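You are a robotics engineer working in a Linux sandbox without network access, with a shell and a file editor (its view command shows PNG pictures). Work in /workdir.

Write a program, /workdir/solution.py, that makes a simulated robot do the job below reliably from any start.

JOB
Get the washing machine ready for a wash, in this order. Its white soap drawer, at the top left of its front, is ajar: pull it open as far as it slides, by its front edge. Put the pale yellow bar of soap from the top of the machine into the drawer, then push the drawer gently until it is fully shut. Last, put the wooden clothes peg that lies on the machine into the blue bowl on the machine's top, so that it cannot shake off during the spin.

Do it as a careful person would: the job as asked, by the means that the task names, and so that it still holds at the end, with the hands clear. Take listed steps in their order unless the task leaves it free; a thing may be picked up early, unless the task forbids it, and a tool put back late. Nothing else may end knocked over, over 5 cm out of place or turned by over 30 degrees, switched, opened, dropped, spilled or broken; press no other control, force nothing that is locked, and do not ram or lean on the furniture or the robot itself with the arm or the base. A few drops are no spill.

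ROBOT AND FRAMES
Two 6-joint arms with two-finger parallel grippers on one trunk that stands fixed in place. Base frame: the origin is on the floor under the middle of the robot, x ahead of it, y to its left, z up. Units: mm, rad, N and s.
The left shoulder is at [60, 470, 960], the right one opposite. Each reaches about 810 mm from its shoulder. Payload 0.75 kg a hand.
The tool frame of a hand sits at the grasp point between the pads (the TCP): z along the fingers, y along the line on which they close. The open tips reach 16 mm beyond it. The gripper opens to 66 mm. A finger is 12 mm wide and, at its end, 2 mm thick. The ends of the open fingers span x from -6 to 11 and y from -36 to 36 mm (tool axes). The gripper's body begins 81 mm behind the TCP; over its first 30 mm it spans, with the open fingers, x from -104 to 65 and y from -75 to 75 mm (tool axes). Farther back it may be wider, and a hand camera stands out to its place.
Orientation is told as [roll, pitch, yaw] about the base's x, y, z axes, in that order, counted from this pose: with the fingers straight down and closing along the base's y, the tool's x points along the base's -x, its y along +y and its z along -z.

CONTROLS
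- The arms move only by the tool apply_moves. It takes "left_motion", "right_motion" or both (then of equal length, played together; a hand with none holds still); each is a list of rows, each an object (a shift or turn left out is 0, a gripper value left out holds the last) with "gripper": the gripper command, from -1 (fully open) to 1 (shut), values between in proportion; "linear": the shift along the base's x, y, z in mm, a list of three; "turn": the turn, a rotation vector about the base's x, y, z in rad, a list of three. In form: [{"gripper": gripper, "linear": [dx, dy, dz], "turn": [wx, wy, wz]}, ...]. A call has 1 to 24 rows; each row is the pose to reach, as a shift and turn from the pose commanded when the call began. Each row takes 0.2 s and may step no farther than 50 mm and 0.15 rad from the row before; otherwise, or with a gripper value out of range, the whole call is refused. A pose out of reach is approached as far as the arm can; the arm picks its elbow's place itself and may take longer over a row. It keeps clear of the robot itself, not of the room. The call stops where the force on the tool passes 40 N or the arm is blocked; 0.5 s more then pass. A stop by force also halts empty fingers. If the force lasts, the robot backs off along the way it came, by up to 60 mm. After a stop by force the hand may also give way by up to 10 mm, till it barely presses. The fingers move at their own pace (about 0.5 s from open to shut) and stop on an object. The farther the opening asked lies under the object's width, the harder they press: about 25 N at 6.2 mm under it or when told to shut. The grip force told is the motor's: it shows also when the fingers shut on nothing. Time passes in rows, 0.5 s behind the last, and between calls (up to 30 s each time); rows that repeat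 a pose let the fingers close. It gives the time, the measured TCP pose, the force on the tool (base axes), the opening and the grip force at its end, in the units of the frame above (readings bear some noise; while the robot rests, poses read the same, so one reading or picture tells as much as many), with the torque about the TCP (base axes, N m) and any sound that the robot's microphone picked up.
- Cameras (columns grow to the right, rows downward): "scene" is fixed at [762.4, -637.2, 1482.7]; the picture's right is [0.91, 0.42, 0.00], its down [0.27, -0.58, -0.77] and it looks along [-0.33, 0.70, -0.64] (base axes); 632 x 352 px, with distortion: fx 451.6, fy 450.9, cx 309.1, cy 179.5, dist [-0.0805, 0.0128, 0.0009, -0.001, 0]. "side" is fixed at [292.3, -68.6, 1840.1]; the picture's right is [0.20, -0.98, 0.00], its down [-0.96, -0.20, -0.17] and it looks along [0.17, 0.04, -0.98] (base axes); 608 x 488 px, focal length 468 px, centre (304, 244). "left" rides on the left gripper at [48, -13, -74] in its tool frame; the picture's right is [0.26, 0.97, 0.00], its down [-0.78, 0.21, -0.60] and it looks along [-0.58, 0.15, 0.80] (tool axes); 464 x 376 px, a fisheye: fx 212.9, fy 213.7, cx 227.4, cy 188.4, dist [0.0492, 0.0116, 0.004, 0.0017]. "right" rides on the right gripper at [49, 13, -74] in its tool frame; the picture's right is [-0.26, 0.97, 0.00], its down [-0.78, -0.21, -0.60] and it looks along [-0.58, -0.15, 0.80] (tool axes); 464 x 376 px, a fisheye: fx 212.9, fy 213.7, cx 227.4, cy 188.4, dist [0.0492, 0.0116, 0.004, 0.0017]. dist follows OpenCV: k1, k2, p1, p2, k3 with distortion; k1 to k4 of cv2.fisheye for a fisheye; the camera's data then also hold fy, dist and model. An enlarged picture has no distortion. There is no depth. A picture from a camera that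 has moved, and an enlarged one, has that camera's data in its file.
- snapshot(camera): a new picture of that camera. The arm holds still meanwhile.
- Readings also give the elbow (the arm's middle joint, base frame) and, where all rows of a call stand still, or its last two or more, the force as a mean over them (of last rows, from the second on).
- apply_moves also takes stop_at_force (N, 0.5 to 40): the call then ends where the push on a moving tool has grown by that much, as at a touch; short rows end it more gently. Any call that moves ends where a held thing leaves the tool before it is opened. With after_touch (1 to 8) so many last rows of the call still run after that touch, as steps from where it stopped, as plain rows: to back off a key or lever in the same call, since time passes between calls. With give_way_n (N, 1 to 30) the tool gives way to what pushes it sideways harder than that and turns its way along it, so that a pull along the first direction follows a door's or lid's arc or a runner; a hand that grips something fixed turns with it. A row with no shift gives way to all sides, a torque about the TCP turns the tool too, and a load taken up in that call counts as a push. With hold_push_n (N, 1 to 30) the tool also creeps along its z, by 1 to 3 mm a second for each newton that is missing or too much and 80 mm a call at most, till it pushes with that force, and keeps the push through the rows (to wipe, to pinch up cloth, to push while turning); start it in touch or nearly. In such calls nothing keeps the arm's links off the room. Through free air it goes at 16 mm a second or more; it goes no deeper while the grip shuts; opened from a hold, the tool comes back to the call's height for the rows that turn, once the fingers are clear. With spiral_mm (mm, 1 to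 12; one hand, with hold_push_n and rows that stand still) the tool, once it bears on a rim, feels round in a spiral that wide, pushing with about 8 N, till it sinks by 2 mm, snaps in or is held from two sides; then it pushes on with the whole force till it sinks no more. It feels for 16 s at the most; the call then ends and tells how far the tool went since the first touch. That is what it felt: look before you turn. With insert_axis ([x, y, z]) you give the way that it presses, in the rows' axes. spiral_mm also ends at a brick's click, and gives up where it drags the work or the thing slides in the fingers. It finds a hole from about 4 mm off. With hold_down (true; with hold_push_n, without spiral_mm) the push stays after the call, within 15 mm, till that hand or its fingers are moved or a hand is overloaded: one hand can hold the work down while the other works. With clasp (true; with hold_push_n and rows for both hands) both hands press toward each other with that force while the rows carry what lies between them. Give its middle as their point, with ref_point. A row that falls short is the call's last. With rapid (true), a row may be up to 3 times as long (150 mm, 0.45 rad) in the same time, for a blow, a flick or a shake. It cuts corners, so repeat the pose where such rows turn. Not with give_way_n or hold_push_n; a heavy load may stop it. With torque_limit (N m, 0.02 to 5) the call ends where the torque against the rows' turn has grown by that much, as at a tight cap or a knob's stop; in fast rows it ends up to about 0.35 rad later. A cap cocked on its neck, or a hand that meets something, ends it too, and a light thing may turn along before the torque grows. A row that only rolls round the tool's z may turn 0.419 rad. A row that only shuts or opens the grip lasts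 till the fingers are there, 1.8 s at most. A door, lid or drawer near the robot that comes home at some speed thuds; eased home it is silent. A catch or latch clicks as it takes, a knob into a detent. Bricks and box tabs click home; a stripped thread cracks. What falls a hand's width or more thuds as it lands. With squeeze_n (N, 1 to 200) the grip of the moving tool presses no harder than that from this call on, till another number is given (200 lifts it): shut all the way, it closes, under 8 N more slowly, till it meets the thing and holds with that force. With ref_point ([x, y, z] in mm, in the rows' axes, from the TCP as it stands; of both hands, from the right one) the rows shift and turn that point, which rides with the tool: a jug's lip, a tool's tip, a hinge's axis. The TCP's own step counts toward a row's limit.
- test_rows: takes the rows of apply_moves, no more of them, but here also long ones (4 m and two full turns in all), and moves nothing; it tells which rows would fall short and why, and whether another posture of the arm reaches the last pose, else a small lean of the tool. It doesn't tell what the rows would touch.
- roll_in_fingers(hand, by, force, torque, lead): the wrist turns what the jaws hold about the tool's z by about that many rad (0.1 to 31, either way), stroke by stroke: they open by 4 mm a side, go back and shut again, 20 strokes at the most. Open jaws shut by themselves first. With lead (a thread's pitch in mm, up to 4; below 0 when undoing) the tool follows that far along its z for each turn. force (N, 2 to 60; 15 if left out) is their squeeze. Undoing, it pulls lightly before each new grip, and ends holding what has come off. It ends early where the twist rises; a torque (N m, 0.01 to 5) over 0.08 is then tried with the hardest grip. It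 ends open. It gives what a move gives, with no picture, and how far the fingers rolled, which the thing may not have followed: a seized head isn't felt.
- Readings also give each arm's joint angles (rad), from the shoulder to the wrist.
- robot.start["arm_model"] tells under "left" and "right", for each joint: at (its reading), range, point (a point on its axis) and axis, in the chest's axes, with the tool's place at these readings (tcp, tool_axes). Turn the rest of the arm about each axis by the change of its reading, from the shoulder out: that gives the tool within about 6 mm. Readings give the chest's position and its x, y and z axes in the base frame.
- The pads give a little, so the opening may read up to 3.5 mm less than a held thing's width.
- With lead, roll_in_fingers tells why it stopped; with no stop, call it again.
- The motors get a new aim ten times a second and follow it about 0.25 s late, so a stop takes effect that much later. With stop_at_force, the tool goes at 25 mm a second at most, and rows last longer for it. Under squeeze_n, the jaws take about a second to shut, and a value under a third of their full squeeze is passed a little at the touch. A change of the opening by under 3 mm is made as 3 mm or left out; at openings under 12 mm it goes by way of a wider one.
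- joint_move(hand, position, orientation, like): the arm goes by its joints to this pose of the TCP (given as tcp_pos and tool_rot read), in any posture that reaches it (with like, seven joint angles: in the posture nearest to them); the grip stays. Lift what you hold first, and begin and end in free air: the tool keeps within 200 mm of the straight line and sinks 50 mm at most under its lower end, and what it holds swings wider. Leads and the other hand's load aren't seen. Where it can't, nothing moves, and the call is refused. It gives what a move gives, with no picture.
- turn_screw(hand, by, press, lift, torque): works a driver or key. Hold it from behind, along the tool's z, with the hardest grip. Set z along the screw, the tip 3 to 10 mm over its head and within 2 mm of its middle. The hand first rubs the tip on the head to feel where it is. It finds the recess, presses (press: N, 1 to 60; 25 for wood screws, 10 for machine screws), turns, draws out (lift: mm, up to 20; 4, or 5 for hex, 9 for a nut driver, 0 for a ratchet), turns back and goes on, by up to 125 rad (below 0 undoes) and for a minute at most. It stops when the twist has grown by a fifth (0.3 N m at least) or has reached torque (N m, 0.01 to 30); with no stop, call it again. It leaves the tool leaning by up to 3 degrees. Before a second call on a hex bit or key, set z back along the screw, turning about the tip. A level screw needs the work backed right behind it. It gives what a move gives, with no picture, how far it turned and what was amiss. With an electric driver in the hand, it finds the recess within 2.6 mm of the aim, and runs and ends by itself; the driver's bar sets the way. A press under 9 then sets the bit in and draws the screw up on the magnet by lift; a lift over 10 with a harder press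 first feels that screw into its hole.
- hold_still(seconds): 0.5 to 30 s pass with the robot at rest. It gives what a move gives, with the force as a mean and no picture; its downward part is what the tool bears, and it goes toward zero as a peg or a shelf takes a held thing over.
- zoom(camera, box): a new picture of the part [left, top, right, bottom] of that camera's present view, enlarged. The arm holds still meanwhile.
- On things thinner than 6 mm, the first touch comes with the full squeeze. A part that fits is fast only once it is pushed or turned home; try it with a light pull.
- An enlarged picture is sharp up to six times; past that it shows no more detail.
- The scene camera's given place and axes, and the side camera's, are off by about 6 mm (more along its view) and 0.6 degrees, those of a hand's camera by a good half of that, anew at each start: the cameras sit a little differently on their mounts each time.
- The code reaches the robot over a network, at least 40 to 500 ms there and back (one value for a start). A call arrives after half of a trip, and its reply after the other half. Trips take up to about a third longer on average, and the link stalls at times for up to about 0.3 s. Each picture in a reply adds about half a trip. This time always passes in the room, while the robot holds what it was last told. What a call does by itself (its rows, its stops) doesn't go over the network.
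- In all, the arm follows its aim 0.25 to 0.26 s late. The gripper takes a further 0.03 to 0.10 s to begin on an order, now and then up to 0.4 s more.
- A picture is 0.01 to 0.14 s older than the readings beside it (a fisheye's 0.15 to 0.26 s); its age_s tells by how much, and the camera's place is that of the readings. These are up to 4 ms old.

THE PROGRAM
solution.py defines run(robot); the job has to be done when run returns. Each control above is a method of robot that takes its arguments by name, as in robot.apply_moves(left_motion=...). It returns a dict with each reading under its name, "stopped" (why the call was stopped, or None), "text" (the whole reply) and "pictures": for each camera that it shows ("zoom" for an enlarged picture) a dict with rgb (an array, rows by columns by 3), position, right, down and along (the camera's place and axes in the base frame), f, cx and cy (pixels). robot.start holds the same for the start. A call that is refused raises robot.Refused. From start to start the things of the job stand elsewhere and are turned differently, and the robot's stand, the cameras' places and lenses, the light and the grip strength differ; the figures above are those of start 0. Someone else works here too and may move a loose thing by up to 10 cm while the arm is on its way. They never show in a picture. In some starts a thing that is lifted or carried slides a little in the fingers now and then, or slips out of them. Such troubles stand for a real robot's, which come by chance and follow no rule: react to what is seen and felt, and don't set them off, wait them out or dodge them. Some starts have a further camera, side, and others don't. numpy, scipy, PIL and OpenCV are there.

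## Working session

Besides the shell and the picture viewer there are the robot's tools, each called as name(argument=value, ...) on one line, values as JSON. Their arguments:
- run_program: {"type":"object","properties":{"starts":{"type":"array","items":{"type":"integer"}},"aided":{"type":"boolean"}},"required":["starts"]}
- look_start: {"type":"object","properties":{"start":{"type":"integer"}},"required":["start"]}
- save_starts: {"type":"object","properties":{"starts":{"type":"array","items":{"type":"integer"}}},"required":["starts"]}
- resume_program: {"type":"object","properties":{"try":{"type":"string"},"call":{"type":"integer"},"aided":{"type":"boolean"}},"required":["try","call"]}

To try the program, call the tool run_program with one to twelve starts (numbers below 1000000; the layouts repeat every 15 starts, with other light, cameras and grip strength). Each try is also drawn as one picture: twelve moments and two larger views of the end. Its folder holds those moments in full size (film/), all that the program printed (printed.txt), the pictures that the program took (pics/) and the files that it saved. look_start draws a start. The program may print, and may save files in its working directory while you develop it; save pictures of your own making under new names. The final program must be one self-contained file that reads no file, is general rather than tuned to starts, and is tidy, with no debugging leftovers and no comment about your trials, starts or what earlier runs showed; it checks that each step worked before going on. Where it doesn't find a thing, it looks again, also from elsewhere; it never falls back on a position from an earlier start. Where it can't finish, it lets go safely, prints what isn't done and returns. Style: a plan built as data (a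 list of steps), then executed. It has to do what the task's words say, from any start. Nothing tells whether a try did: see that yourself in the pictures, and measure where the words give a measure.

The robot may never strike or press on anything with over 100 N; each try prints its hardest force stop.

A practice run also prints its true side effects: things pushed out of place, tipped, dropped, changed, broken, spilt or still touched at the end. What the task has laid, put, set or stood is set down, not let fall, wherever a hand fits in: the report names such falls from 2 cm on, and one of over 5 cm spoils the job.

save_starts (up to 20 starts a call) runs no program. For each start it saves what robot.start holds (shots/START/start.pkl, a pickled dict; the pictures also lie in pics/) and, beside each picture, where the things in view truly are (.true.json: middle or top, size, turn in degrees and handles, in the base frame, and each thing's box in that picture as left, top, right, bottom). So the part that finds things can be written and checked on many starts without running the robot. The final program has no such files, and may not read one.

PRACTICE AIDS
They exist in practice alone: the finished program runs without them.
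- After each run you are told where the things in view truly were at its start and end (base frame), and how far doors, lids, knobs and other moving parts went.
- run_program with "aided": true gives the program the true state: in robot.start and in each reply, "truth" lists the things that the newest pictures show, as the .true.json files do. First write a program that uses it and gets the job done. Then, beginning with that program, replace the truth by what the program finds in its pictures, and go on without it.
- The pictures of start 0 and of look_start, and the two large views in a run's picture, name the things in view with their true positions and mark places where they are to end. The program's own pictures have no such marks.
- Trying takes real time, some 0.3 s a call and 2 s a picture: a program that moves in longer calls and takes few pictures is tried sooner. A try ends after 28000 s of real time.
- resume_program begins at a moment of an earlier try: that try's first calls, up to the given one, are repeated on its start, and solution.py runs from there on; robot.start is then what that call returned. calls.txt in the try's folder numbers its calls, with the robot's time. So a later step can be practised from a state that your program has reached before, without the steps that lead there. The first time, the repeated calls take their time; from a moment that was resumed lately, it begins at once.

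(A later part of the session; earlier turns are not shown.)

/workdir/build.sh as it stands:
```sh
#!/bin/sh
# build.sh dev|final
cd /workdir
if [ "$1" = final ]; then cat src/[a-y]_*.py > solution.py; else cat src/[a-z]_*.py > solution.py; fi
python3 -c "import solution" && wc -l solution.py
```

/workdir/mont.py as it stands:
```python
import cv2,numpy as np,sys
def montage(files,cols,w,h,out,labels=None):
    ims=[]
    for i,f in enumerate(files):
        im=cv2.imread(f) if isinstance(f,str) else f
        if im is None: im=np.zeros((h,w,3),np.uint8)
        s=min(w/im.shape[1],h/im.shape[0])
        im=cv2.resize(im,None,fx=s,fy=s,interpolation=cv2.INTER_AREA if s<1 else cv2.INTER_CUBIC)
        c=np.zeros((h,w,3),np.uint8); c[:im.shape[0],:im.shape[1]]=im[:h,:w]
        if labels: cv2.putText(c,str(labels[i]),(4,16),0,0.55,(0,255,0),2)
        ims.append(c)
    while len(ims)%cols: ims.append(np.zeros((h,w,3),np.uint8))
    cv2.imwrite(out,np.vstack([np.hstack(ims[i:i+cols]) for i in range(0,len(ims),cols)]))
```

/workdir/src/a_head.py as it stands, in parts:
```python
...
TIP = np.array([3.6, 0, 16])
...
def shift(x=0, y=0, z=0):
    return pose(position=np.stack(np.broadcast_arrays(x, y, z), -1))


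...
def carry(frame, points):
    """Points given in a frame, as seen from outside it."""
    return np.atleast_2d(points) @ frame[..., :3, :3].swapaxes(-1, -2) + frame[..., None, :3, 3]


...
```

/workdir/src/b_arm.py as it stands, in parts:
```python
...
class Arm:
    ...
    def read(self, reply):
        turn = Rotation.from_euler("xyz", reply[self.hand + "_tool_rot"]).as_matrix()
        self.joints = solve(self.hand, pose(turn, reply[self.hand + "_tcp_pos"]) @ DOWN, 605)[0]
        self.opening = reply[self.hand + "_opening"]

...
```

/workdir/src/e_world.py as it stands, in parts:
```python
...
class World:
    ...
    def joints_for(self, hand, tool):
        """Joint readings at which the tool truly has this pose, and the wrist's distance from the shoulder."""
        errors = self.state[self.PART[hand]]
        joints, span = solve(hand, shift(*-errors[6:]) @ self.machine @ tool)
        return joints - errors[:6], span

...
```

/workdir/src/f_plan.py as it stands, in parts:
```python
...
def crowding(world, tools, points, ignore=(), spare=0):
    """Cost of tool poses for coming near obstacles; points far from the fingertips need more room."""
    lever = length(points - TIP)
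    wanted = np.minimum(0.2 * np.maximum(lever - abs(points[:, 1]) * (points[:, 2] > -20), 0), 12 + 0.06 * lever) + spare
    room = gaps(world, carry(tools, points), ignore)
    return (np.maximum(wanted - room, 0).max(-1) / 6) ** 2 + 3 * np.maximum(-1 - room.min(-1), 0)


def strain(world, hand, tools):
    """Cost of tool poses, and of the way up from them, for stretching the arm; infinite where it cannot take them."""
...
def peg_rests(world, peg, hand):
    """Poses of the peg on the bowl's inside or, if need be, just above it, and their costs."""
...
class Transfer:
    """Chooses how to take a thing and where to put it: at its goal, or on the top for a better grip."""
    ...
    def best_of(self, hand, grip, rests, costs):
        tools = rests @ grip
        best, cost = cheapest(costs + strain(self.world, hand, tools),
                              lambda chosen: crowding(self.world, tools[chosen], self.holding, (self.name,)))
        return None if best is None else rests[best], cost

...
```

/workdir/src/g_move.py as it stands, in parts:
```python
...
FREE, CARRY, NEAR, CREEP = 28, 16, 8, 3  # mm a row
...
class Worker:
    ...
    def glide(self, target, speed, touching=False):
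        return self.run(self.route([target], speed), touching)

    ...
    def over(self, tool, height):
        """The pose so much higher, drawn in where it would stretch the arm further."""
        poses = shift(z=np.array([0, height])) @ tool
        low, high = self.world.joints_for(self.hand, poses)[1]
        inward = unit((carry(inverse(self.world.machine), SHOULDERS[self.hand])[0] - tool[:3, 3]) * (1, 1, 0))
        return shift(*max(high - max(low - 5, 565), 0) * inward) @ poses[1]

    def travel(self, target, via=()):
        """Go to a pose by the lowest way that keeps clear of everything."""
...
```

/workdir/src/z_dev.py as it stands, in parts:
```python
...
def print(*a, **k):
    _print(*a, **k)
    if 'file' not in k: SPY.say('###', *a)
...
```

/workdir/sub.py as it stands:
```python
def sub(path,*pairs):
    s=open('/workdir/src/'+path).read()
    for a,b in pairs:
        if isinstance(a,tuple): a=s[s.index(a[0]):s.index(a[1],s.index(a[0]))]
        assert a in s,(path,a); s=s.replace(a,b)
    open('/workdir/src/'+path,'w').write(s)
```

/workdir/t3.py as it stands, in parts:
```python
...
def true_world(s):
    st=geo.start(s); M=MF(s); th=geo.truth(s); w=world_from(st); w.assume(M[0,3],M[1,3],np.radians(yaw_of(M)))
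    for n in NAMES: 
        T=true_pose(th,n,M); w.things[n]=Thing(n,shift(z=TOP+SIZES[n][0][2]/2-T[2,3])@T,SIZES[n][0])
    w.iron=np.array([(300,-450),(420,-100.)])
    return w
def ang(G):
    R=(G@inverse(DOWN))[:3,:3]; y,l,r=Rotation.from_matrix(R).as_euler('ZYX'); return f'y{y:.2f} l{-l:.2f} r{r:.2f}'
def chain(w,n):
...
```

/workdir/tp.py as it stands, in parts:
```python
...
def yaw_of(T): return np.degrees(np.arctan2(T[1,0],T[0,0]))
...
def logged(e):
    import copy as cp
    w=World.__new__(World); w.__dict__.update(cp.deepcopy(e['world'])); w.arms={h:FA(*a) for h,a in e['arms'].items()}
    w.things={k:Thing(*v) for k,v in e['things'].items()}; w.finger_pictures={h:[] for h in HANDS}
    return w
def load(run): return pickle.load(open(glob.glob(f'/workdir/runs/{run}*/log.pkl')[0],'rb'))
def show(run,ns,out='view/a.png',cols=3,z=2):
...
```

```bash
cd /workdir/src; cat h_job.py z_dev.py
```

```text
# ---------------------------------------------------------------- the job

PERCHES = ((300, 350, 1150), (330, 250, 1120), (250, 440, 1200))
LOOKOUTS = ((380, 180, 1070), (430, 40, 1060))
INWARD = np.array([1.0, 0, 0])


class Job(Worker):
    """The steps of the job. Each one checks its result and raises Trouble if it has to be tried again."""

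    def __init__(self, robot):
        super().__init__(robot)
        self.hard_to_see = []  # things that the hand's camera missed where the other cameras showed them

    def survey(self):
        world = self.world
        for place in PERCHES:
            for self.hand in HANDS:
                self.glide(inverse(world.machine) @ perch(self.hand, *place), FREE)
            self.hand = None
            views = world.locate_machine({camera: self.picture(camera) for camera in self.cameras})
            if views:
                world.spot_iron(views)
                for name in SIZES:
                    world.spot(views, name, sizes=SIZES[name][:1])
                return
        raise Trouble("the machine is not to be seen")

    # The drawer.

    def gauge_drawer(self, *likely):
        """Measure how far the drawer is open with the hand's camera, from a second place if need be."""
        for step in (None, (-20, 0, 30), (45, 0, 0)):
            if step:
                self.glide(shift(*step) @ self.tool, CARRY)
            view, fit = self.look(self.hand, 6, likely)
            if shows_drawer(fit):
                return view
        raise Trouble("the drawer is not to be seen")

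    def creep(self, poses, goal, way, patience=np.inf):
        """Press on by these poses until, near the goal, a catch clicks or the tool stalls; tells whether it clicked."""
        arm, stalls, stops = self.arms[self.hand], 0, 0
        arm.clicked = False
        for target in poses:
            before = self.tool[:3, 3]
            stopped = bool(self.glide(target, CREEP, touching=True))
            stops += stopped
            stalls = stalls + 1 if (self.tool[:3, 3] - before) @ way < 1.2 else 0
            if stops > 1 or ((arm.clicked or stopped or stalls >= patience) and self.miss(goal) @ way < 12):
                break
        self.glide(shift(*2 * way) @ self.tool, NEAR, touching=True)
        return arm.clicked

    def slide(self, target):
        """Move the drawer along with the tool."""
        if all(self.glide(target, NEAR, touching=True) for _ in range(3)):
            raise Trouble("the drawer does not slide")

    def open_drawer(self):
        world = self.world
        hand, poses = plan_pull(world)
        self.use(hand)
        self.set_fingers(WIDEST)
        self.travel(poses[0])
        view = self.gauge_drawer(TRAVEL / 5, TRAVEL * 0.6, TRAVEL)
        if world.drawer > TRAVEL - 3:
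            return
        world.spot([view], "soap", sizes=[SOAP])
        hand, (_, above, inside, upright, end) = plan_pull(world)
        self.use(hand)
        self.set_fingers(44)
        self.travel(above)
        self.look(hand)
        self.descend(inside)
        self.glide(upright, NEAR / 2, touching=True)
        self.set_fingers(0)
        if not 12 < self.arms[hand].opening < 32:
            raise Trouble("the fingers missed the drawer's front")
        self.slide(shift(x=15) @ end)
        self.creep(shift(x=np.arange(11, -44, -4)) @ end, end, -INWARD, patience=2)
        world.drawer = min(PANEL.low[0] + 9 - self.tool[0, 3], TRAVEL)
        self.set_fingers(44)
        self.rise(45)
        self.set_fingers(WIDEST)
        self.travel(shift(x=70, z=55) @ self.tool)
        self.gauge_drawer()
        if world.drawer < TRAVEL - 5:
            raise Trouble("the drawer is not fully open")
        world.drawer = TRAVEL

    def press_home(self, home):
        """Push the drawer the last of its way; tells whether its catch clicked.

        The wrist gives that push, as friction in the stretched arm takes up much of the force allowed.
        """
        wrist = shift(*carry(home, (0, 0, -HAND))[0])
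        swings = wrist @ spin("y", -np.arange(0, 0.3, 0.025)) @ inverse(wrist)
        return self.creep(np.concatenate([shift(x=np.array([-11, -7, -3])), swings]) @ home, home, INWARD)

    def shut_drawer(self):
        world = self.world
        world.things.pop("soap", None)
        hand, poses = plan_push(world)
        self.use(hand)
        self.set_fingers(WIDEST)
        self.travel(shift(z=30) @ poses[0])
        self.look(hand, 4)
        hand, (above, before, nearly, home) = plan_push(world)
        self.use(hand)
        self.set_fingers(0)
        self.travel(above)
        self.descend(before)
        self.slide(nearly)
        clicked = self.press_home(home) or self.press_home(home)
        world.drawer = max(home[0, 3] - self.tool[0, 3], 0)
        self.glide(shift(x=-25, z=20) @ self.tool, NEAR)
        self.glide(shift(x=-25, z=115) @ home, CARRY)
        self.set_fingers(WIDEST)
        _, fit = self.look(hand, 6)
        if not (world.drawer < 6 if clicked else shows_drawer(fit) and world.drawer < 2.5):
            raise Trouble("the drawer is not fully shut")
        world.drawer = 0

    # The loose things.

    def supports(self, name):
        """Where a thing may lie, with its goal last."""
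        world = self.world
        if name == "soap":
            x, y = (PANEL.high[0] - world.drawer, 0), (TRAY.low[1], TRAY.high[1])
            return ON_TOP, Support(TRAY.high[2], x, y, 0.1), Support(TRAY_FLOOR, x, y, 0.15)
        if name == "peg" and "bowl" in world.things:
            return ON_TOP, Support(TOP + 10, *(world.things["bowl"].frame[:2, 3, None] + (-45, 45)), 0.15)
        return ON_TOP,

    def find(self, name):
        """Look for a thing with all cameras, and from further places until it is seen."""
        lookouts = [(hand, place) for place in (PERCHES[0], *LOOKOUTS) for hand in HANDS]
        for hand, place in [(None, None)] + [pair for pair in lookouts if pair[1] != PERCHES[0] or pair[0] == self.hand]:
            if hand and self.held and hand != self.hand:
                continue
            if hand:
                self.use(hand)
                self.travel(inverse(self.world.machine) @ perch(hand, *place))
            views = [view for view, fit in map(self.look, self.cameras) if fit]
            if self.world.spot(views, name, self.supports(name)):
                return
        raise Trouble(f"the {name} is not to be seen")

    def watch(self, name, view=None):
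        """Look at a thing from close by; tells whether it still lies as it did."""
        world, known = self.world, self.world.things[name]
        x, y = known.frame[:2, 3, None] + (-130, 130)
        nearby = [support._replace(x=np.clip(support.x, *x), y=np.clip(support.y, *y)) for support in self.supports(name)]
        if world.spot([view or self.look(self.hand)[0]], name, nearby, [known.size]):
            seen = world.things[name]
            if (seen.frame @ inverse(known.frame))[0, 0] < 0:
                world.things[name] = seen._replace(frame=seen.frame @ spin("z", np.pi))
            return lie_alike(known, seen)
        if any(lie_alike(known, thing) for thing in self.hard_to_see):
            return True
        self.find(name)
        if lie_alike(known, world.things[name]):
            self.hard_to_see.append(known)
        return False

    def pick(self, transfer):
        """Take the thing as planned; tells whether it did, which it does not if the thing lies otherwise."""
        world, name = self.world, transfer.name
        hand, turn, grip = transfer.best_pick()
        self.use(hand)
        self.set_fingers(WIDEST)
        self.travel(world.things[name].frame @ turn @ grip @ shift(z=-70))
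        if not self.watch(name):
            return False
        self.set_fingers(HANDLING[name].opening)
        self.glide(world.things[name].frame @ turn @ grip @ shift(z=-34), NEAR)
        if not self.watch(name):
            return False
        thing = world.things[name]
        tool = thing.frame @ turn @ grip
        if name == "soap":
            self.descend(tool, tool[:3, 2])
        else:
            self.descend(tool, slack=12, press=4)
        self.set_fingers(0)
        if not self.holds(thing):
            raise Trouble(f"the fingers missed the {name}")
        short = (tool - self.tool)[:3, 3] @ (thing.frame @ turn)[:3, 0]
        self.held = thing._replace(frame=inverse(grip) @ shift(x=short))
        self.glide(self.over(self.tool, 30), NEAR * 1.5)
        self.look(hand)
        return True

    def put_down(self, transfer):
        """Set the held thing down at its goal or, for a better grip, on the top; tells whether at its goal."""
        world, name = self.world, transfer.name
        for _ in range(4):
            rest, final = transfer.best_rest(self.hand, inverse(self.held.frame))
            in_tray, in_bowl = final and name == "soap", final and name == "peg"
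            rim = TRAY.high[2] if in_tray else TOP + BOWL_HEIGHT * in_bowl
            height = max(rim + 21 - carry(rest, vertices(self.held))[:, 2].min(), 30)
            tool = rest @ inverse(self.held.frame)
            hover = shift(z=height) @ tool if in_tray else self.over(tool, height)
            # The soap is not carried over the floor.
            self.travel(hover, [shift(x=-rest[0, 3], z=40) @ hover] if in_tray and self.tool[0, 3] > 0 else [])
            view, _ = self.look(self.hand, 3)
            if not in_bowl or self.watch("bowl", view):
                break
        else:
            raise Trouble("the bowl does not stay in its place")
        way = (tool - hover)[:3, 3]
        rest, final = transfer.best_rest(self.hand, inverse(self.held.frame), near=rest)
        self.descend(rest @ inverse(self.held.frame), unit(way), 24 if in_bowl else 12, 3)
        world.things[name], self.held = self.held._replace(frame=rest), None
        self.set_fingers(min(world.things[name].size[1] + 16, HANDLING[name].release))
        self.glide(shift(*-way) @ self.tool, NEAR * 1.5)
        self.set_fingers(WIDEST)
        return final

    def at_goal(self, name):
        x, y, z = self.world.things[name].frame[:3, 3]
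        if name == "soap":
            return z < TRAY.high[2] - 30
        return length(self.world.things["bowl"].frame[:2, 3] - (x, y)) < 50

    def bring(self, name):
        """Bring the soap into the drawer or the peg into the bowl."""
        world = self.world
        for needed in ("bowl", name):
            if needed not in world.things:
                self.find(needed)
        relay_cost = RELAY_COST
        for _ in range(8):
            if not self.held and self.at_goal(name):
                return
            transfer = Transfer(world, name, relay_cost)
            if self.held or self.pick(transfer):
                final = self.put_down(transfer)
                view, _ = self.look(self.hand)
                for shown in ("bowl", name) if final and name == "peg" else (name,):
                    self.watch(shown, view)
                relay_cost += 0.8
        raise Trouble(f"the {name} did not get to its place")

    # Clearing up.

    def back_off(self):
        """Let go of the drawer, if that is held, and take the hand up and clear."""
        if self.hand and self.tool[2, 3] < TOP + 65:
            if not self.held:
                self.glide(self.tool, NEAR, touching=True)
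                self.set_fingers(min(self.arms[self.hand].opening + 16, WIDEST))
            self.rise(TOP + 80 - self.tool[2, 3])

    def recover(self, name=None):
        self.back_off()
        if name and not self.held:
            self.set_fingers(WIDEST)
            self.find(name)

    def finish(self):
        """Set down on the top what is still held, and park."""
        self.back_off()
        if self.held:
            transfer = Transfer(self.world, self.held.name, -np.inf)
            self.put_down(transfer)
        self.use(None)


Step = namedtuple("Step", "text action things tries")
PLAN = [
    Step("find the machine and the things on it", Job.survey, (), 2),
    Step("pull the soap drawer fully open", Job.open_drawer, (), 4),
    Step("put the soap into the drawer", Job.bring, ("soap",), 7),
    Step("push the drawer shut", Job.shut_drawer, (), 4),
    Step("put the peg into the bowl", Job.bring, ("peg",), 7),
]


def carry_out(job, step):
    for attempt in range(step.tries):
        try:
            if attempt:
                job.recover(*step.things)
            step.action(job, *step.things)
            return True
        except (Trouble, job.robot.Refused) as trouble:
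            print(f"{step.text}: {trouble}")
    return False


def run(robot):
    job = Job(robot)
    left_to_do = list(PLAN)
    while left_to_do and carry_out(job, left_to_do[0]):
        print("done:", left_to_do.pop(0).text)
    for step in left_to_do:
        print("NOT done:", step.text)
    if not carry_out(job, Step("let go and park the hands", Job.finish, (), 3)):
        print("NOT done: let go and park the hands")


# ================================================================ development only
import pickle, time, sys
np.set_printoptions(suppress=True, precision=1, linewidth=220)
NAMES = {'soap': 'home-made soap bar', 'peg': 'clothes peg', 'bowl': 'bowl'}
class Spy:
    def __init__(s, robot):
        s.r, s.Refused, s.start = robot, robot.Refused, robot.start
        s.th = {t['name']: t for t in robot.start.get('truth', [])}; s.n = 0; s.t = 0; s.log = []; s.out = open('dev.txt', 'w'); s.last = {}
        d = s.th.get('washing machine soap drawer'); s.M = None
        if d:
            R = spin('z', np.arctan2(-d['axis'][1], -d['axis'][0])); h = np.array(d['handles'][0], float); h[2] = 0
            s.M = shift(*h) @ R @ shift(64 + d['now'] - 40, 107.5, 0)
    def say(s, *a): print(f'[{s.n} t{s.t:.0f}]', *a, file=s.out, flush=True)
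    def got(s, r):
        s.n += 1; s.t = r.get('t', s.t)
        for t in r.get('truth', []): s.th[t['name']] = t
        return r
    def apply_moves(s, **k):
        r = s.got(s.r.apply_moves(**k)); s.last = r
        extra = [l for l in r['text'].split('\n') if 'sound' in l.lower() or 'heard' in l.lower()]
        if r['stopped'] or extra: s.say('STOP' if r['stopped'] else '', r['stopped'], extra, {k: v for k, v in r.items() if 'hear' in k or 'sound' in k})
        return r
    def snapshot(s, **k): return s.got(s.r.snapshot(**k))
    def true(s, n):
        t = s.th.get(NAMES[n])
        return None if t is None or s.M is None else inverse(s.M) @ shift(*t['centre']) @ spin('z', np.radians(t['yaw']))
def _yaw(T): return np.degrees(np.arctan2(T[1, 0], T[0, 0]))
def _ang(G):
    y, l, r = Rotation.from_matrix((G @ inverse(DOWN))[:3, :3]).as_euler('ZYX'); return f'y{y:.2f} l{-l:.2f} r{r:.2f}'
def _wrap(cls, name, after):
    f = getattr(cls, name)
    def g(self, *a, **k):
        out = f(self, *a, **k); after(self, out, *a, **k); return out
    setattr(cls, name, g)
def _terr(t):
    T = SPY.true(t.name)
    return '' if T is None else f'err {t.frame[:3, 3] - T[:3, 3]} {(_yaw(t.frame) - _yaw(T) + 90) % 180 - 90:.0f} tilt {SPY.th[NAMES[t.name]].get("tilt")}'
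def _look(j, out, c, *a, **k):
    v, f = out; w = j.world; E = inverse(SPY.M) @ w.machine if SPY.M is not None else np.eye(4)
    SPY.say('look', c, f'{f.found.sum()}/{len(f.found)} sl {f.found[f.slides].sum()}/{f.slides.sum()} ch {f.change[:3]} {np.degrees(f.change[3:6])}' if f else 'NOFIT',
            f'd {w.drawer:.1f}/{SPY.th.get("washing machine soap drawer", {}).get("now")}')
    if j.held and c == j.hand:
        SPY.say('   held', _ang(inverse(j.held.frame)), carry(inverse(j.held.frame), TIP)[0], _terr(j.held._replace(frame=j.tool @ j.held.frame)))
def _picture(j, p, c):
    import copy as cp
    w = cp.copy(j.world); st = {k: cp.deepcopy(v) for k, v in w.__dict__.items() if k not in ('arms', 'finger_pictures', 'things')}
    SPY.log.append(dict(n=SPY.n, camera=c, picture=p, world=st, things={k: tuple(v) for k, v in w.things.items()}, held=j.held and tuple(j.held), hand=j.hand,
                        arms={h: (a.joints, a.opening) for h, a in j.arms.items()}, truth=dict(SPY.th), M=SPY.M))
def _spot(w, ok, views, name, *a, **k):
    SPY.say('spot', name, len(views), (w.things[name].frame[:3, 3], w.things[name].size, _terr(w.things[name])) if ok else 'NOT FOUND')
def _glide(j, out, target, speed, touching=False):
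    SPY.say('  glide', j.hand[0], target[:3, 3], 'miss', j.miss(target), 'T' if touching else '', 'F', np.array(SPY.last.get(j.hand + '_force')))
def _travel(j, out, target, via=()): SPY.say('travel', j.hand, target[:3, 3], _ang(target), 'miss', j.miss(target), f'span {j.world.joints_for(j.hand, target)[1]:.0f}')
_wrap(Worker, 'look', _look); _wrap(Worker, 'picture', _picture); _wrap(World, 'spot', _spot); _wrap(Worker, 'glide', _glide); _wrap(Worker, 'travel', _travel)
_wrap(Arm, 'grip', lambda a, out, o: SPY.say('grip', o, '->', a.opening))
_wrap(World, 'locate_machine', lambda w, out, p: SPY.say('locate', len(out), w.state[:3], f'{np.degrees(w.state[3]):.1f}', None if SPY.M is None else SPY.M[:2, 3], f'd {w.drawer:.1f}'))
_wrap(Transfer, 'best_pick', lambda t, out: SPY.say('PICK', t.name, out[0], f'cost {t.cost:.1f} turn {_yaw(out[1]):.0f}', _ang(out[2]), carry(out[2], TIP)[0]))
_wrap(Transfer, 'best_rest', lambda t, out, h, g, **k: SPY.say('REST', out[1], out[0][:3, 3], f'tilt {np.degrees(np.arccos(out[0][2, 2])):.0f}', _ang(out[0] @ g)))
_run, _print = run, print
def print(*a, **k):
    _print(*a, **k)
    if 'file' not in k: SPY.say('###', *a)
def run(robot):
    global SPY
    SPY = Spy(robot)
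    try: _run(SPY)
    finally: pickle.dump(SPY.log, open('log.pkl', 'wb'))
```

```bash
cd /workdir; python3 - <<'E'
s=open('tp.py').read()
s=s.replace("def load(run): return pickle.load(open(glob.glob(f'/workdir/runs/{run}*/log.pkl')[0],'rb'))","def load(run): return pickle.load(open((glob.glob(f'/workdir/runs/{run}/log.pkl')+glob.glob(f'/workdir/runs/{run}*/log.pkl'))[0],'rb'))")
open('tp.py','w').write(s)
s=open('dv').read()
s=s.replace("runs/$1*/dev.txt","$(ls runs/$1/dev.txt 2>/dev/null || ls runs/$1*/dev.txt)")
open('dv','w').write(s)
E
cat t15.py t6.py; ./dv 022_start1 105 200 'glide|grip'
```

```text
exec(open('tp.py').read())
ims=[];lab=[];half=60
_ff=fill_fork; FF=[]
def fill_fork(*a): o=_ff(*a); FF.append(o); return o
for run,n in [a.split(':') for a in sys.argv[1:]]:
    e=[e for e in load(run) if e['n']==int(n)][0]; w,v,f=prep(e); FF.clear()
    class J: world=w
    t,q=find_thing(v,'peg',PEG,Job.supports(J,'peg')); T=true_pose(e['truth'],'peg',e['M'])
    u=np.clip(v.project(T[:3,3][None])[0].astype(int),0,[v.rgb.shape[1],v.rgb.shape[0]])
    cut=lambda im,z=1: cv2.resize(np.pad(im,((half*z,half*z),(half*z,half*z),(0,0)))[u[1]*z:(u[1]+2*half)*z,u[0]*z:(u[0]+2*half)*z],(240,240),interpolation=cv2.INTER_CUBIC)
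    g=lambda t: cv2.cvtColor(np.clip(t*170,0,255).astype(np.uint8),cv2.COLOR_GRAY2BGR)
    im=draw(v,np.zeros((0,3)),(0,0,0))
    if t: 
        for p in v.project(carry(t.frame,thing_outline(t)(carry(inverse(t.frame),v.eye)[0],0)[0])): cv2.circle(im,(int((p[0]+.5)*2),int((p[1]+.5)*2)),1,(0,0,255),-1)
    print(run,n,bool(f),f'{q:.2f}',t and carry(inverse(T),t.frame[:3,3])[0],t and (t.frame-T)[:3,3])
    ims.append(np.vstack([cut(im,2),cut(g(tints(v)['peg'])),cut(g(FF[0][0] if FF else tints(v)['peg']))])); lab.append(f'{run[9:]}:{n}')
montage(ims,len(ims),200,600,'view/a.png',lab)
exec(open('tp.py').read())
name=sys.argv[1]; good=[];bad=[];miss=[];ims=[];lab=[]
for run in sys.argv[2:]:
    for e in load(run):
        if e['camera']!=e['hand'] or (e['held'] and e['held'][0]==name) or NAMES[name] not in e['truth']: continue
        T=true_pose(e['truth'],name,e['M']); w=logged(e); eye=(w.tool(e['hand'])@w.mount[e['hand']])[:3,3]
        if length(T[:3,3]-eye)>240 or (name=='soap' and T[2,3]<800 and w.drawer<150): continue
        w,v,f=prep(e)
        if not v.sees(T[:3,3][None]).all(): continue
        class J: world=w
        sup=Job.supports(J,name); t,q=find_thing(v,name,SIZES[name][0],sup)
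        if q and length((t.frame-T)[:3,3])<16: good.append([*(t.frame-T)[:3,3],terr(t,T)[2],q])
        else:
            (bad if q else miss).append((run[4:],e['n'])); ims.append(crop_thing(e,name,80)); lab.append(f"{run[9:]}:{e['n']} {q:.1f}")
good=np.array(good); print(name,len(good),good.mean(0),good.std(0),abs(good).max(0),'bad',bad,'miss',miss)
if ims: montage(ims[:16],8,160,320,f'view/{name}.png',lab)
[105] look left 24/24 sl 0/0 ch [0.2 0.3 -0.5] [0.1 -0. -0.1] d 0.0/-0.0
[105] held y0.00 l0.30 r0.00 [1.9 0. -3.6] err [-5.8 -0.9 -3.4] -1 tilt 0
[105] REST False [70. -45. 855.] tilt 0 y-0.39 l0.30 r0.00
[107] travel left [70.6 -45.2 897.8] y-0.39 l0.30 r0.00 miss [0.7 -2. -1.5] span 513
[108] look left 38/38 sl 0/0 ch [-0. 0.4 0.] [0.1 -0. -0.4] d 0.0/-0.0
[108] held y0.00 l0.30 r0.00 [1.9 0. -3.6] err [-6. -0.3 -2.5] -0 tilt 1
[108] REST False [70. -45. 855.] tilt 0 y-0.39 l0.30 r0.00
[114] look left 64/67 sl 0/0 ch [0. 0. 0.] [0. 0. 0.] d 0.0/-0.0
[114] spot peg 1 [67.5, -45.5, 856.4]), (72.0, 13.0, 10.0), 'err [-7.1 -0.3 1.4] -0 tilt 0')
[114] PICK peg right cost 7.5 turn 0 y0.00 l1.05 r0.00 [-25. 0. -0.7]
[115] travel left [142.1 220.4 1165.1] y-1.54 l0.60 r0.00 miss [-2.2 -0.8 0.4] span 406
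[116] travel right [-22.5 -7.3 901.5] y-0.40 l1.05 r0.00 miss [0.3 0.2 1.2] span 499
[117] look right 19/29 sl 0/0 ch [-0.8 2. -2.8] [0.9 0.3 0.2] d 0.0/-0.0
[117] spot peg 1 [48.7, -30.6, 850.6]), (72.0, 13.0, 10.0), 'err [-25.9 14.6 -4.4] 0 tilt 0')
[117] PICK peg right cost 11.9 turn 0 y-0.00 l1.05 r-0.20 [-25. 0. 1.8]
[118] travel right [-33.5 22.4 897.4] y-0.40 l1.05 r-0.20 miss [0.1 1.6 -0.5] span 540
[119] look right 12/15 sl 0/0 ch [0.2 -0. 0.2] [-0.1 -0. 0.1] d 0.0/-0.0
[119] spot peg 1 NOT FOUND
[120] look scene 38/45 sl 6/6 ch [-0.1 0. 0.] [0. 0. 0.] d 0.0/-0.0
[121] look right 14/19 sl 0/0 ch [0.1 0. -0.] [-0. 0. 0.] d 0.0/-0.0
[122] look left 38/46 sl 2/9 ch [-1.5 0.6 -1.7] [0.4 0.3 -0.1] d 0.0/-0.0
[123] look side 36/45 sl 9/9 ch [-0.1 0.1 -0.] [0. 0. -0.] d 0.0/-0.0
[123] spot peg 4 [66.5, -41. , 855.]), (72.0, 13.0, 10.0), 'err [-8.1 4.3 0.] 0 tilt 0')
[123] PICK peg right cost 7.5 turn 180 y0.00 l1.05 r0.00 [-25. 0. -0.7]
[124] travel right [-23.7 -3.1 900.2] y-0.40 l1.05 r0.00 miss [0.8 0.1 0.7] span 499
[125] look right 18/20 sl 0/0 ch [0. -0.3 -0.] [0.2 -0. -0.1] d 0.0/-0.0
[125] spot peg 1 [47.5, -30. , 850.4]), (72.0, 13.0, 10.0), 'err [-27.1 15.3 -4.6] -1 tilt 0')
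[125] PICK peg right cost 12.0 turn 180 y-0.00 l1.05 r-0.20 [-25. 0. 1.8]
[126] travel right [-33.6 24.7 897.2] y-0.42 l1.05 r-0.20 miss [-1.2 -0.9 0.7] span 544
[127] look right 12/20 sl 0/0 ch [0.3 -0. 0.2] [-0.1 -0. 0.1] d 0.0/-0.0
[127] spot peg 1 [48.4, -31.1, 851.6]), (72.0, 13.0, 10.0), 'err [-26.1 14.1 -3.4] 5 tilt 0')
[130] look right NOFIT d 0.0/-0.0
[130] spot peg 1 NOT FOUND
[131] look scene 36/43 sl 6/6 ch [-0.1 0. 0.] [0. 0. 0.] d 0.0/-0.0
[132] look right NOFIT d 0.0/-0.0
[133] look left 28/37 sl 0/8 ch [0.2 0.2 -0.5] [0.2 0.1 0.1] d 0.0/-0.0
[134] look side 28/37 sl 5/5 ch [-0.1 0.1 -0.] [0. 0. -0.] d 0.0/-0.0
[134] spot peg 3 [67.1, -41.3, 855.]), (72.0, 13.0, 10.0), 'err [-7.5 3.9 0.] -0 tilt 0')
[134] PICK peg right cost 7.6 turn 180 y0.00 l1.05 r0.00 [-25. 0. -0.7]
[136] travel right [-22.8 -2.8 900.2] y-0.41 l1.05 r0.00 miss [0.3 -0.6 1.1] span 501
[137] look right 16/21 sl 0/0 ch [0.1 -0.2 -0.] [0.2 -0. -0.1] d 0.0/-0.0
[137] spot peg 1 [47.9, -29.4, 850.4]), (72.0, 13.0, 10.0), 'err [-26.6 15.9 -4.6] -1 tilt 0')
[137] PICK peg right cost 12.2 turn 180 y-0.00 l1.05 r-0.20 [-25. 0. 1.8]
[138] travel right [-32.7 26. 897.2] y-0.43 l1.05 r-0.20 miss [0.6 -1.5 -1.7] span 547
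[139] look right 10/13 sl 0/0 ch [0.5 0.1 0.5] [-0.1 -0.1 0.1] d 0.0/-0.0
[139] spot peg 1 NOT FOUND
[140] look scene 38/45 sl 6/6 ch [-0.1 0. 0.] [0. 0. 0.] d 0.0/-0.0
[141] look right 13/16 sl 0/0 ch [0.2 0.1 0.] [0. 0. 0.1] d 0.0/-0.0
[142] look left 35/46 sl 0/9 ch [-0. 0.3 -0.5] [0.2 0.1 -0.] d 0.0/-0.0
[143] look side 36/45 sl 9/9 ch [-0.1 0.1 -0.] [0. 0. -0.] d 0.0/-0.0
[143] spot peg 4 [66.1, -41. , 855.]), (72.0, 13.0, 10.0), 'err [-8.5 4.2 0.] -0 tilt 0')
[143] PICK peg right cost 7.7 turn 180 y0.00 l1.05 r0.00 [-25. 0. -0.7]
[144] travel right [-23.7 -2.2 900.2] y-0.41 l1.05 r0.00 miss [-0.7 1.5 -0.] span 502
[145] look right 16/19 sl 0/0 ch [0.2 -0.3 0.1] [0.1 -0. -0.1] d 0.0/-0.0
[145] spot peg 1 NOT FOUND
[146] look scene 38/45 sl 6/6 ch [-0.1 -0. 0.] [0. 0. 0.] d 0.0/-0.0
[147] look right 16/19 sl 0/0 ch [0.2 -0.1 0.1] [0. 0. 0.] d 0.0/-0.0
[148] look left 31/42 sl 0/9 ch [0.1 0.2 -0.4] [0.1 0.1 0.] d 0.0/-0.0
[149] look side 32/41 sl 8/8 ch [-0.1 0. -0.] [0. 0. -0.] d 0.0/-0.0
[149] spot peg 4 [66.1, -41. , 855.]), (72.0, 13.0, 10.0), 'err [-8.5 4.2 0.] -0 tilt 0')
[149] ### put the peg into the bowl: the peg did not get to its place
[152] look scene 38/45 sl 6/6 ch [-0.1 -0. 0.] [0. 0. 0.] d 0.0/-0.0
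[153] look right 17/20 sl 0/0 ch [0.1 0.6 0.4] [-0. -0. 0.2] d 0.0/-0.0
[154] look left 34/46 sl 0/9 ch [0.2 0.2 -0.3] [0.1 0. -0.] d 0.0/-0.0
[155] look side 31/40 sl 7/7 ch [-0.1 0. -0.] [0. 0. -0.] d 0.0/-0.0
[155] spot peg 4 [66., -41., 855.]), (72.0, 13.0, 10.0), 'err [-8.6 4.3 0.] -0 tilt 0')
[155] PICK peg right cost 7.8 turn 180 y0.00 l1.05 r0.00 [-25. 0. -0.7]
[156] travel right [-24. -2.8 900.2] y-0.40 l1.05 r0.00 miss [0.1 0.7 4.] span 500
[157] look right 17/21 sl 0/0 ch [0.2 -0.2 0.1] [0.1 -0. -0.1] d 0.0/-0.0
[157] spot peg 1 [39.8, -26.9, 850.2]), (72.0, 13.0, 10.0), 'err [-34.8 18.4 -4.8] -2 tilt 0')
[157] PICK peg right cost 9.7 turn 169 y0.00 l1.05 r0.00 [-25. 0. -0.7]
[158] travel right [-41.6 26.7 895.4] y-0.63 l1.05 r-0.00 miss [-0.2 -1.4 -1.7] span 538
[159] look right 10/12 sl 0/0 ch [0.3 0. 0.3] [-0.1 -0.1 0.1] d 0.0/-0.0
[159] spot peg 1 [40.1, -25. , 850.2]), (72.0, 13.0, 10.0), 'err [-34.5 20.2 -4.8] -5 tilt 0')
[162] look right 11/17 sl 0/0 ch [0.1 -0.1 -0.3] [-0. 0.2 0.] d 0.0/-0.0
[162] spot peg 1 [66.4, -37.7, 850.4]), (72.0, 13.0, 10.0), 'err [-8.2 7.6 -4.6] -3 tilt 0')
[162] PICK peg right cost 19.5 turn 180 y0.00 l1.05 r0.00 [-25. 0. -0.7]
[164] travel right [-21.3 5.7 895.5] y-0.46 l1.05 r0.00 miss [1.2 1. -0.] span 515
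[165] look right 14/21 sl 0/0 ch [0.2 -0.2 0.3] [0.1 -0.1 -0.1] d 0.0/-0.0
[165] spot peg 1 NOT FOUND
[168] look right 14/23 sl 0/0 ch [0.3 -0.3 0.7] [0.1 -0.1 -0.] d 0.0/-0.0
[168] spot peg 1 NOT FOUND
[173] look right NOFIT d 0.0/-0.0
[173] held y0.00 l1.05 r0.00 [-25.1 0. -0.7] err [-9.7 6.1 -5.3] -0 tilt 1
[173] REST True [137.6 -289.1 879.] tilt 14 y-0.13 l0.81 r0.00
[175] travel right [88.6 -282.8 955.8] y-0.13 l0.81 r0.00 miss [-1.2 1.4 0.1] span 576
[176] look right 46/46 sl 0/0 ch [-0.8 -3.6 -5.2] [-0.6 0.3 -0.2] d 0.0/-0.0
[176] held y0.00 l1.05 r0.00 [-25.1 0. -0.7] err [-8.9 5.8 1.5] -0 tilt 13
[176] spot bowl 1 [126.4, -283.6, 877.6]), , 'err [-4.7 4.9 0.6] -8 tilt 0')
[176] REST True [134.4 -284.6 879.] tilt 14 y-0.12 l0.81 r0.00
[185] look right 39/40 sl 0/0 ch [0. -0.1 0.1] [-0. -0.1 -0.] d 0.0/-0.0
[185] spot bowl 1 [122. , -283.8, 877.7]), , 'err [-5.6 5.4 0.7] -11 tilt 0')
[185] spot peg 1 [130.3, -284.9, 865.]), (72.0, 13.0, 10.0), 'err [-3.7 5. 0.] -2 tilt 0')
[185] ### done: put the peg into the bowl
[186] travel right [-361. -278.3 1164.9] y-0.04 l0.60 r0.00 miss [-0.4 -2.7 -2.9] span 404
```

```bash
cd /workdir; python3 t15.py 022_start1:117 022_start1:119 022_start1:157 022_start1:162 022_start1:165 021_start0:115 021_start0:118 021_start14:102
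```

```text
022_start1 117 True 0.71 [29.6 -3.3 -4.4] [-25.9  14.6  -4.4]
022_start1 119 True 0.00 [31.3 -4.  -4.1] [-27.3  15.9  -4.1]
022_start1 157 True 0.56 [39.2 -3.3 -4.8] [-34.8  18.4  -4.8]
022_start1 162 True 0.86 [10.5 -3.8 -4.6] [-8.2  7.6 -4.6]
022_start1 165 True 0.00 [42.  -3.8 -5.4] [-37.2  19.9  -5.4]
021_start0 115 True 0.97 [ 2.8 -1.3 -0.9] [ 2.1 -2.2 -0.9]
021_start0 118 True 1.00 [ 1.7 -2.1 -1.6] [ 0.7 -2.6 -1.6]
021_start14 102 True 1.00 [-0.4  1.8 -0.8] [ 0.5 -1.8 -0.8]
```

View /workdir/view/a.png

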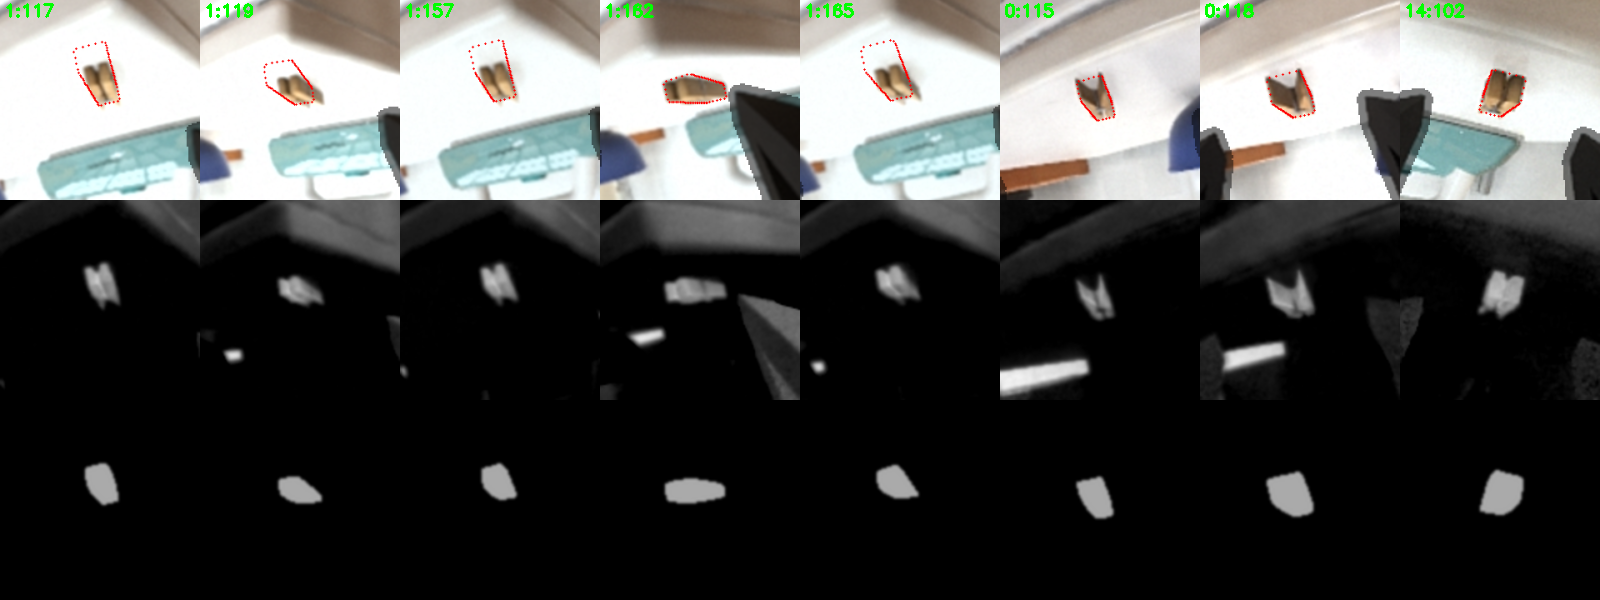

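```bash
cd /workdir; python3 - <<'E'
from sub import sub
sub('h_job.py',
("""        self.travel(world.things[name].frame @ turn @ grip @ shift(z=-70))
""","""        self.travel(self.viewpoint(world.things[name].frame @ turn @ grip, 70, 105))
"""),
("""        self.glide(world.things[name].frame @ turn @ grip @ shift(z=-34), NEAR)
""","""        self.glide(self.viewpoint(world.things[name].frame @ turn @ grip, 34, 75), NEAR)
"""),
("""    def pick(self, transfer):""","""    def viewpoint(self, tool, back, height):
        \"\"\"The pose so far back from a grip, raised till the hand's camera is at least so high over the fingertips' goal.\"\"\"
        behind = tool @ shift(z=-back)
        lacking = carry(tool, TIP)[0, 2] + height - (behind @ self.world.mount[self.hand])[2, 3]
        return self.over(behind, max(lacking, 0))

    def pick(self, transfer):"""))
E
./build.sh dev; cat t13.py; python3 t13.py 12 1; ./dv 022_start12 80 200 'glide|grip'
```

```text
1614 solution.py
exec(open('t3.py').read().split("if __name__")[0])
for s in map(int,sys.argv[1:]):
    w=true_world(s); w.drawer=0; del w.things['soap']; print(s,chain(w,'peg'),flush=True)
12 
      peg right cost 9.5 G y0.00 l1.05 r0.00 off [-25.    0.   -0.7] skew 11 span 511 -> goal [ 130.5 -359.6  879. ] tilt 14 tool y-0.22 l0.81 r0.00 span 581 crowd 3.2 5s worst [ 16.5 -28.5 -22.5] room -1 at [  64.4 -373.8  901.4]; min -1 [ 16.5 -28.5 -22.5]
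1 
      peg left cost 9.6 G y0.00 l0.45 r0.00 off [ 0.   0.  -2.9] skew 0 span 531 -> relay [ 70. -45. 855.] tilt 0 tool y-0.39 l0.45 r0.00 span 496 crowd 0.0 6s worst [  8.5 -10.5  16. ] room 0 at [ 61.9 -53.  850. ]; min 0 [  8.5 -12.8  16. ]
      peg right cost 7.2 G y0.00 l1.05 r0.00 off [-25.    0.   -0.7] skew 0 span 532 -> goal [ 139.1 -289.6  879. ] tilt 14 tool y-0.13 l0.81 r-0.00 span 578 crowd 3.2 6s worst [ 16.5  28.5 -22.5] room -1 at [  82.1 -253.4  901.4]; min -1 [ 16.5  28.5 -22.5]
[86] None ['heard: click'] {'heard': 'click'}
[91] look right 55/58 sl 14/15 ch [-0.6 -0.2 -1.6] [0.1 0.2 0.] d 0.0/0.0
[91] ### done: push the drawer shut
[91] PICK peg right cost 14.2 turn -157 y0.00 l0.60 r0.00 [13. 0. -2.2]
[92] travel right [11.7 -185.4 925.1] y-0.50 l0.60 r0.00 miss [-0.2 -0.7 -3.] span 551
[93] look right 17/19 sl 0/0 ch [0.5 0.8 -0.6] [0.2 -0.1 0.1] d 0.0/0.0
[93] spot peg 1 [44.4, -192.4, 853.2]), (72.0, 13.0, 10.0), 'err [-1.2 2.1 -1.8] -0 tilt 0')
[96] look right NOFIT d 0.0/0.0
[96] spot peg 1 [44.1, -191.7, 852.8]), (72.0, 13.0, 10.0), 'err [-1.5 2.8 -2.2] -0 tilt 0')
[102] look right 25/27 sl 0/0 ch [-0.6 -0.1 -0.3] [0.1 -0.1 -0.2] d 0.0/0.0
[102] held y0.00 l0.60 r0.00 [12.7 0. -2.2] err [-0. 2.6 -2.7] -0 tilt 0
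[102] REST True [99.5 -354.4 896.3] tilt 24 y-0.22 l1.02 r-0.00
[103] travel right [89.5 -352.1 957.3] y-0.22 l1.02 r-0.00 miss [1.4 -1.2 -0.6] span 565
[104] look right 42/42 sl 0/0 ch [-0.5 -1.1 -0.5] [-0.3 -0.2 -0.2] d 0.0/0.0
[104] held y0.00 l0.60 r0.00 [12.7 0. -2.2] err [-0.1 3.2 -0.2] 0 tilt 24
[104] spot bowl 1 [122.5, -354.8, 877.7]), , 'err [-0.2 3. 0.7] -58 tilt 0')
[104] REST True [103. -350.5 896.3] tilt 24 y-0.22 l1.02 r-0.00
[112] look right 45/45 sl 0/0 ch [-0.2 -0.3 -0.8] [-0.1 -0.1 -0.1] d 0.0/0.0
[112] spot bowl 1 [122.7, -354.3, 878.]), , 'err [-0. 3.5 1.] -58 tilt 0')
[112] spot peg 1 [126.6, -357.3, 862.7]), (72.0, 13.0, 10.0), 'err [10.3 1.2 -2.3] -2 tilt 0')
[112] ### done: put the peg into the bowl
[113] travel right [-368. -277.1 1164.2] y-0.04 l0.60 r0.00 miss [0.4 0.4 -2.1] span 404
```

```bash
cd /workdir; cat t3.py; cat > t19.py <<'E'
exec(open('t3.py').read().split("if __name__")[0])
for a in sys.argv[1:]:
    run,n=a.split(':'); e=[e for e in load(run) if e['n']==int(n)][0]; w=logged(e); w.drawer=0; w.things.pop('soap',None)
    print({k:(t.frame[:3,3],round(yaw_of(t.frame))) for k,t in w.things.items()},w.state[:3],np.degrees(w.state[3]),w.state[13:19]*1000,w.state[19:22])
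    print(a,chain(w,'peg'),flush=True)
E
python3 t19.py 022_start12:91 021_start12:91
```

```text
exec(open('tp.py').read())
def true_world(s):
    st=geo.start(s); M=MF(s); th=geo.truth(s); w=world_from(st); w.assume(M[0,3],M[1,3],np.radians(yaw_of(M)))
    for n in NAMES: 
        T=true_pose(th,n,M); w.things[n]=Thing(n,shift(z=TOP+SIZES[n][0][2]/2-T[2,3])@T,SIZES[n][0])
    w.iron=np.array([(300,-450),(420,-100.)])
    return w
def ang(G):
    R=(G@inverse(DOWN))[:3,:3]; y,l,r=Rotation.from_matrix(R).as_euler('ZYX'); return f'y{y:.2f} l{-l:.2f} r{r:.2f}'
def chain(w,n):
    o=''
    for k in range(4):
        t=time.time(); T=Transfer(w,n,RELAY_COST+.8*k)
        try: h,turn,G=T.best_pick()
        except Trouble as e: return o+str(e)
        tool=w.things[n].frame@turn@G
        rest,goal=T.best_rest(h,G)
        o+=f'\n      {n} {h} cost {T.cost:.1f} G {ang(G)} off {carry(G,TIP)[0]} skew {(yaw_of(turn)+90)%180-90:.0f} span {w.joints_for(h,tool)[1]:.0f}'
        if rest is None: return o+' NO REST'
        o+=f' -> {"goal" if goal else "relay"} {rest[:3,3]} tilt {np.degrees(np.arccos(rest[2,2])):.0f} tool {ang(rest@G)} span {w.joints_for(h,rest@G)[1]:.0f} crowd {crowding(w,rest@G,T.holding,(n,)):.1f} {time.time()-t:.0f}s'
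        g=gaps(w,carry(rest@G,T.holding),(n,)); lev=length(T.holding-TIP); want=np.minimum(0.2*np.maximum(lev-abs(T.holding[:,1])*(T.holding[:,2]>-20),0),12+.06*lev); k=(want-g).argmax()
        o+=f' worst {T.holding[k]} room {g[k]:.0f} at {carry(rest@G,T.holding[k])[0]}; min {g.min():.0f} {T.holding[g.argmin()]}'
        w.things[n]=w.things[n]._replace(frame=rest)
        if goal: return o
    return o
if __name__=='__main__':
  for s in range(int(sys.argv[1]),int(sys.argv[2])):
    w=true_world(s); h,S=plan_pull(w); o=f'{s} pull {h} y {carry(S[2],TIP)[0,1]:.0f} {ang(S[2])} span {w.joints_for(h,S)[1].round()} cr {crowding(w,S,hand_points(44),("drawer","furniture")).max():.1f}'
    w.drawer=200; o+=chain(w,'soap')
    h,S=plan_push(w); o+=f'\n   push {h} y {carry(S[2],TIP)[0,1]:.0f} {ang(S[1])} -> {ang(S[3])} span {w.joints_for(h,S)[1].round()} cr {crowding(w,S,hand_points(0),("drawer",))}'
    w.drawer=0; del w.things['soap']; o+=chain(w,'peg'); print(o,flush=True)
{'peg': (array([  43.6, -197.1,  854.3]), 128), 'bowl': (array([ 119. , -358.8,  876.9]), 0)} [359.6 102.1   0.9] 45.13776082354282 [ -5.5   0.2   1.2  52.2 -66.9  66.9] [-1.2 -1.4 -3. ]
022_start12:91 
      peg right cost 14.2 G y0.00 l0.60 r0.00 off [13.   0.  -2.2] skew 23 span 573 -> goal [  99.5 -354.4  896.3] tilt 24 tool y-0.22 l1.02 r-0.00 span 570 crowd 0.9 4s worst [ 32.   16.3 -46. ] room 8 at [  49.6 -326.3  907.8]; min 7 [ 25.5 -15.8 -40.5]Traceback (most recent call last):
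  File "/workdir/t19.py", line 3, in <module>
    run,n=a.split(':'); e=[e for e in load(run) if e['n']==int(n)][0]; w=logged(e); w.drawer=0; w.things.pop('soap',None)
                          ~~~~~~~~~~~~~~~~~~~~~~~~~~~~~~~~~~~~~~~~^^^
IndexError: list index out of range
```

```bash
cd /workdir; cat > t20.py <<'E'
exec(open('t3.py').read().split("if __name__")[0])
run,n=sys.argv[1].split(':'); e=[e for e in load(run) if e['n']==int(n)][0]; w=logged(e); w.drawer=0; w.things.pop('soap',None)
for w in (w,true_world(int(run.split('start')[1]))):
    w.drawer=0; w.things.pop('soap',None); print(w.things['bowl'].frame[:3,3],w.iron,w.state[:3])
    th=w.things['peg']; T=Transfer(w,'peg',1.5); h='right'; goals=peg_rests(w,th,h)
    out=[]
    for G,c in zip(T.grips,T.grip_costs):
        r,k=T.best_of(h,G,*goals)
        if r is not None: out.append((k+c,ang(G),carry(G,TIP)[0,0],k,r[:3,3],ang(r@G),round(float(w.joints_for(h,r@G)[1])),round(float(strain(w,h,r@G)),1),round(float(crowding(w,r@G,T.holding,('peg',))),1)))
    for o in sorted(out,key=lambda o:o[0])[:8]: print(*[round(x,1) if isinstance(x,float) else x for x in o])
    print('relay',T.relay_costs.min())
E
python3 t20.py 022_start12:91
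```

```text
[ 119.  -358.8  876.9] [[ 315.1 -467.5]
 [ 461.3 -110.2]] [359.6 102.1   0.9]
10.0 y0.00 l0.15 r0.00 13.0 9.7 [  95.6 -353.5  893.3] y-0.22 l0.99 r0.00 569 0.4 0.1
10.1 y0.00 l-0.00 r0.00 13.0 9.8 [  95.6 -353.5  893.4] y-0.22 l0.96 r-0.00 574 0.6 0.0
10.3 y0.00 l0.30 r0.00 13.0 10.0 [  95.6 -353.5  892.9] y-0.22 l0.96 r-0.00 574 0.6 0.2
10.7 y0.00 l0.15 r0.00 25.0 9.6 [  95.6 -353.5  893.4] y-0.22 l1.05 r-0.00 569 0.4 0.0
10.8 y0.00 l-0.15 r0.00 -25.0 9.7 [  95.6 -353.5  893.7] y-3.07 l-1.11 r0.00 568 0.3 0.1
10.9 y0.00 l-0.00 r0.00 -13.0 10.6 [  91.7 -352.6  897.1] y-3.07 l-0.96 r0.00 575 0.8 0.0
11.1 y0.00 l0.30 r0.00 25.0 10.0 [  95.6 -353.5  893. ] y-0.22 l1.02 r-0.00 575 0.7 0.1
11.1 y0.00 l-0.15 r0.00 -13.0 10.8 [  91.7 -352.6  897.5] y-3.07 l-0.99 r0.00 571 0.5 0.4
relay 15.044199805421892
[ 122.7 -357.8  876.5] [[ 300. -450.]
 [ 420. -100.]] [352.2  94.3   0. ]
8.2 y0.00 l1.05 r0.00 -25.0 6.5 [ 130.5 -359.6  879. ] y-0.22 l0.81 r0.00 581 2.3 3.2
9.7 y0.00 l-0.00 r0.00 13.0 9.4 [  99.3 -352.5  893.4] y-0.22 l0.96 r-0.00 564 0.2 0.0
9.9 y0.00 l0.15 r0.00 13.0 9.5 [  99.3 -352.5  893.2] y-0.22 l0.93 r0.00 569 0.4 0.0
9.9 y0.00 l0.30 r0.00 13.0 9.5 [  99.3 -352.5  892.9] y-0.22 l0.96 r0.00 564 0.2 0.2
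10.4 y0.00 l-0.00 r0.00 -13.0 10.1 [  95.4 -351.6  897.1] y2.62 l-0.96 r0.00 565 0.3 0.0
10.6 y0.00 l0.15 r0.00 25.0 9.4 [ 103.2 -353.4  891. ] y-0.22 l0.99 r0.00 572 0.5 0.0
10.6 y0.00 l-0.15 r0.00 -25.0 9.5 [  99.3 -352.5  893.7] y-3.06 l-1.11 r0.00 558 0.1 0.1
10.7 y0.00 l-0.15 r0.00 0.0 10.6 [  95.4 -351.6  896.7] y-0.22 l0.81 r0.00 575 0.9 0.1
relay 10.43843243861712
```

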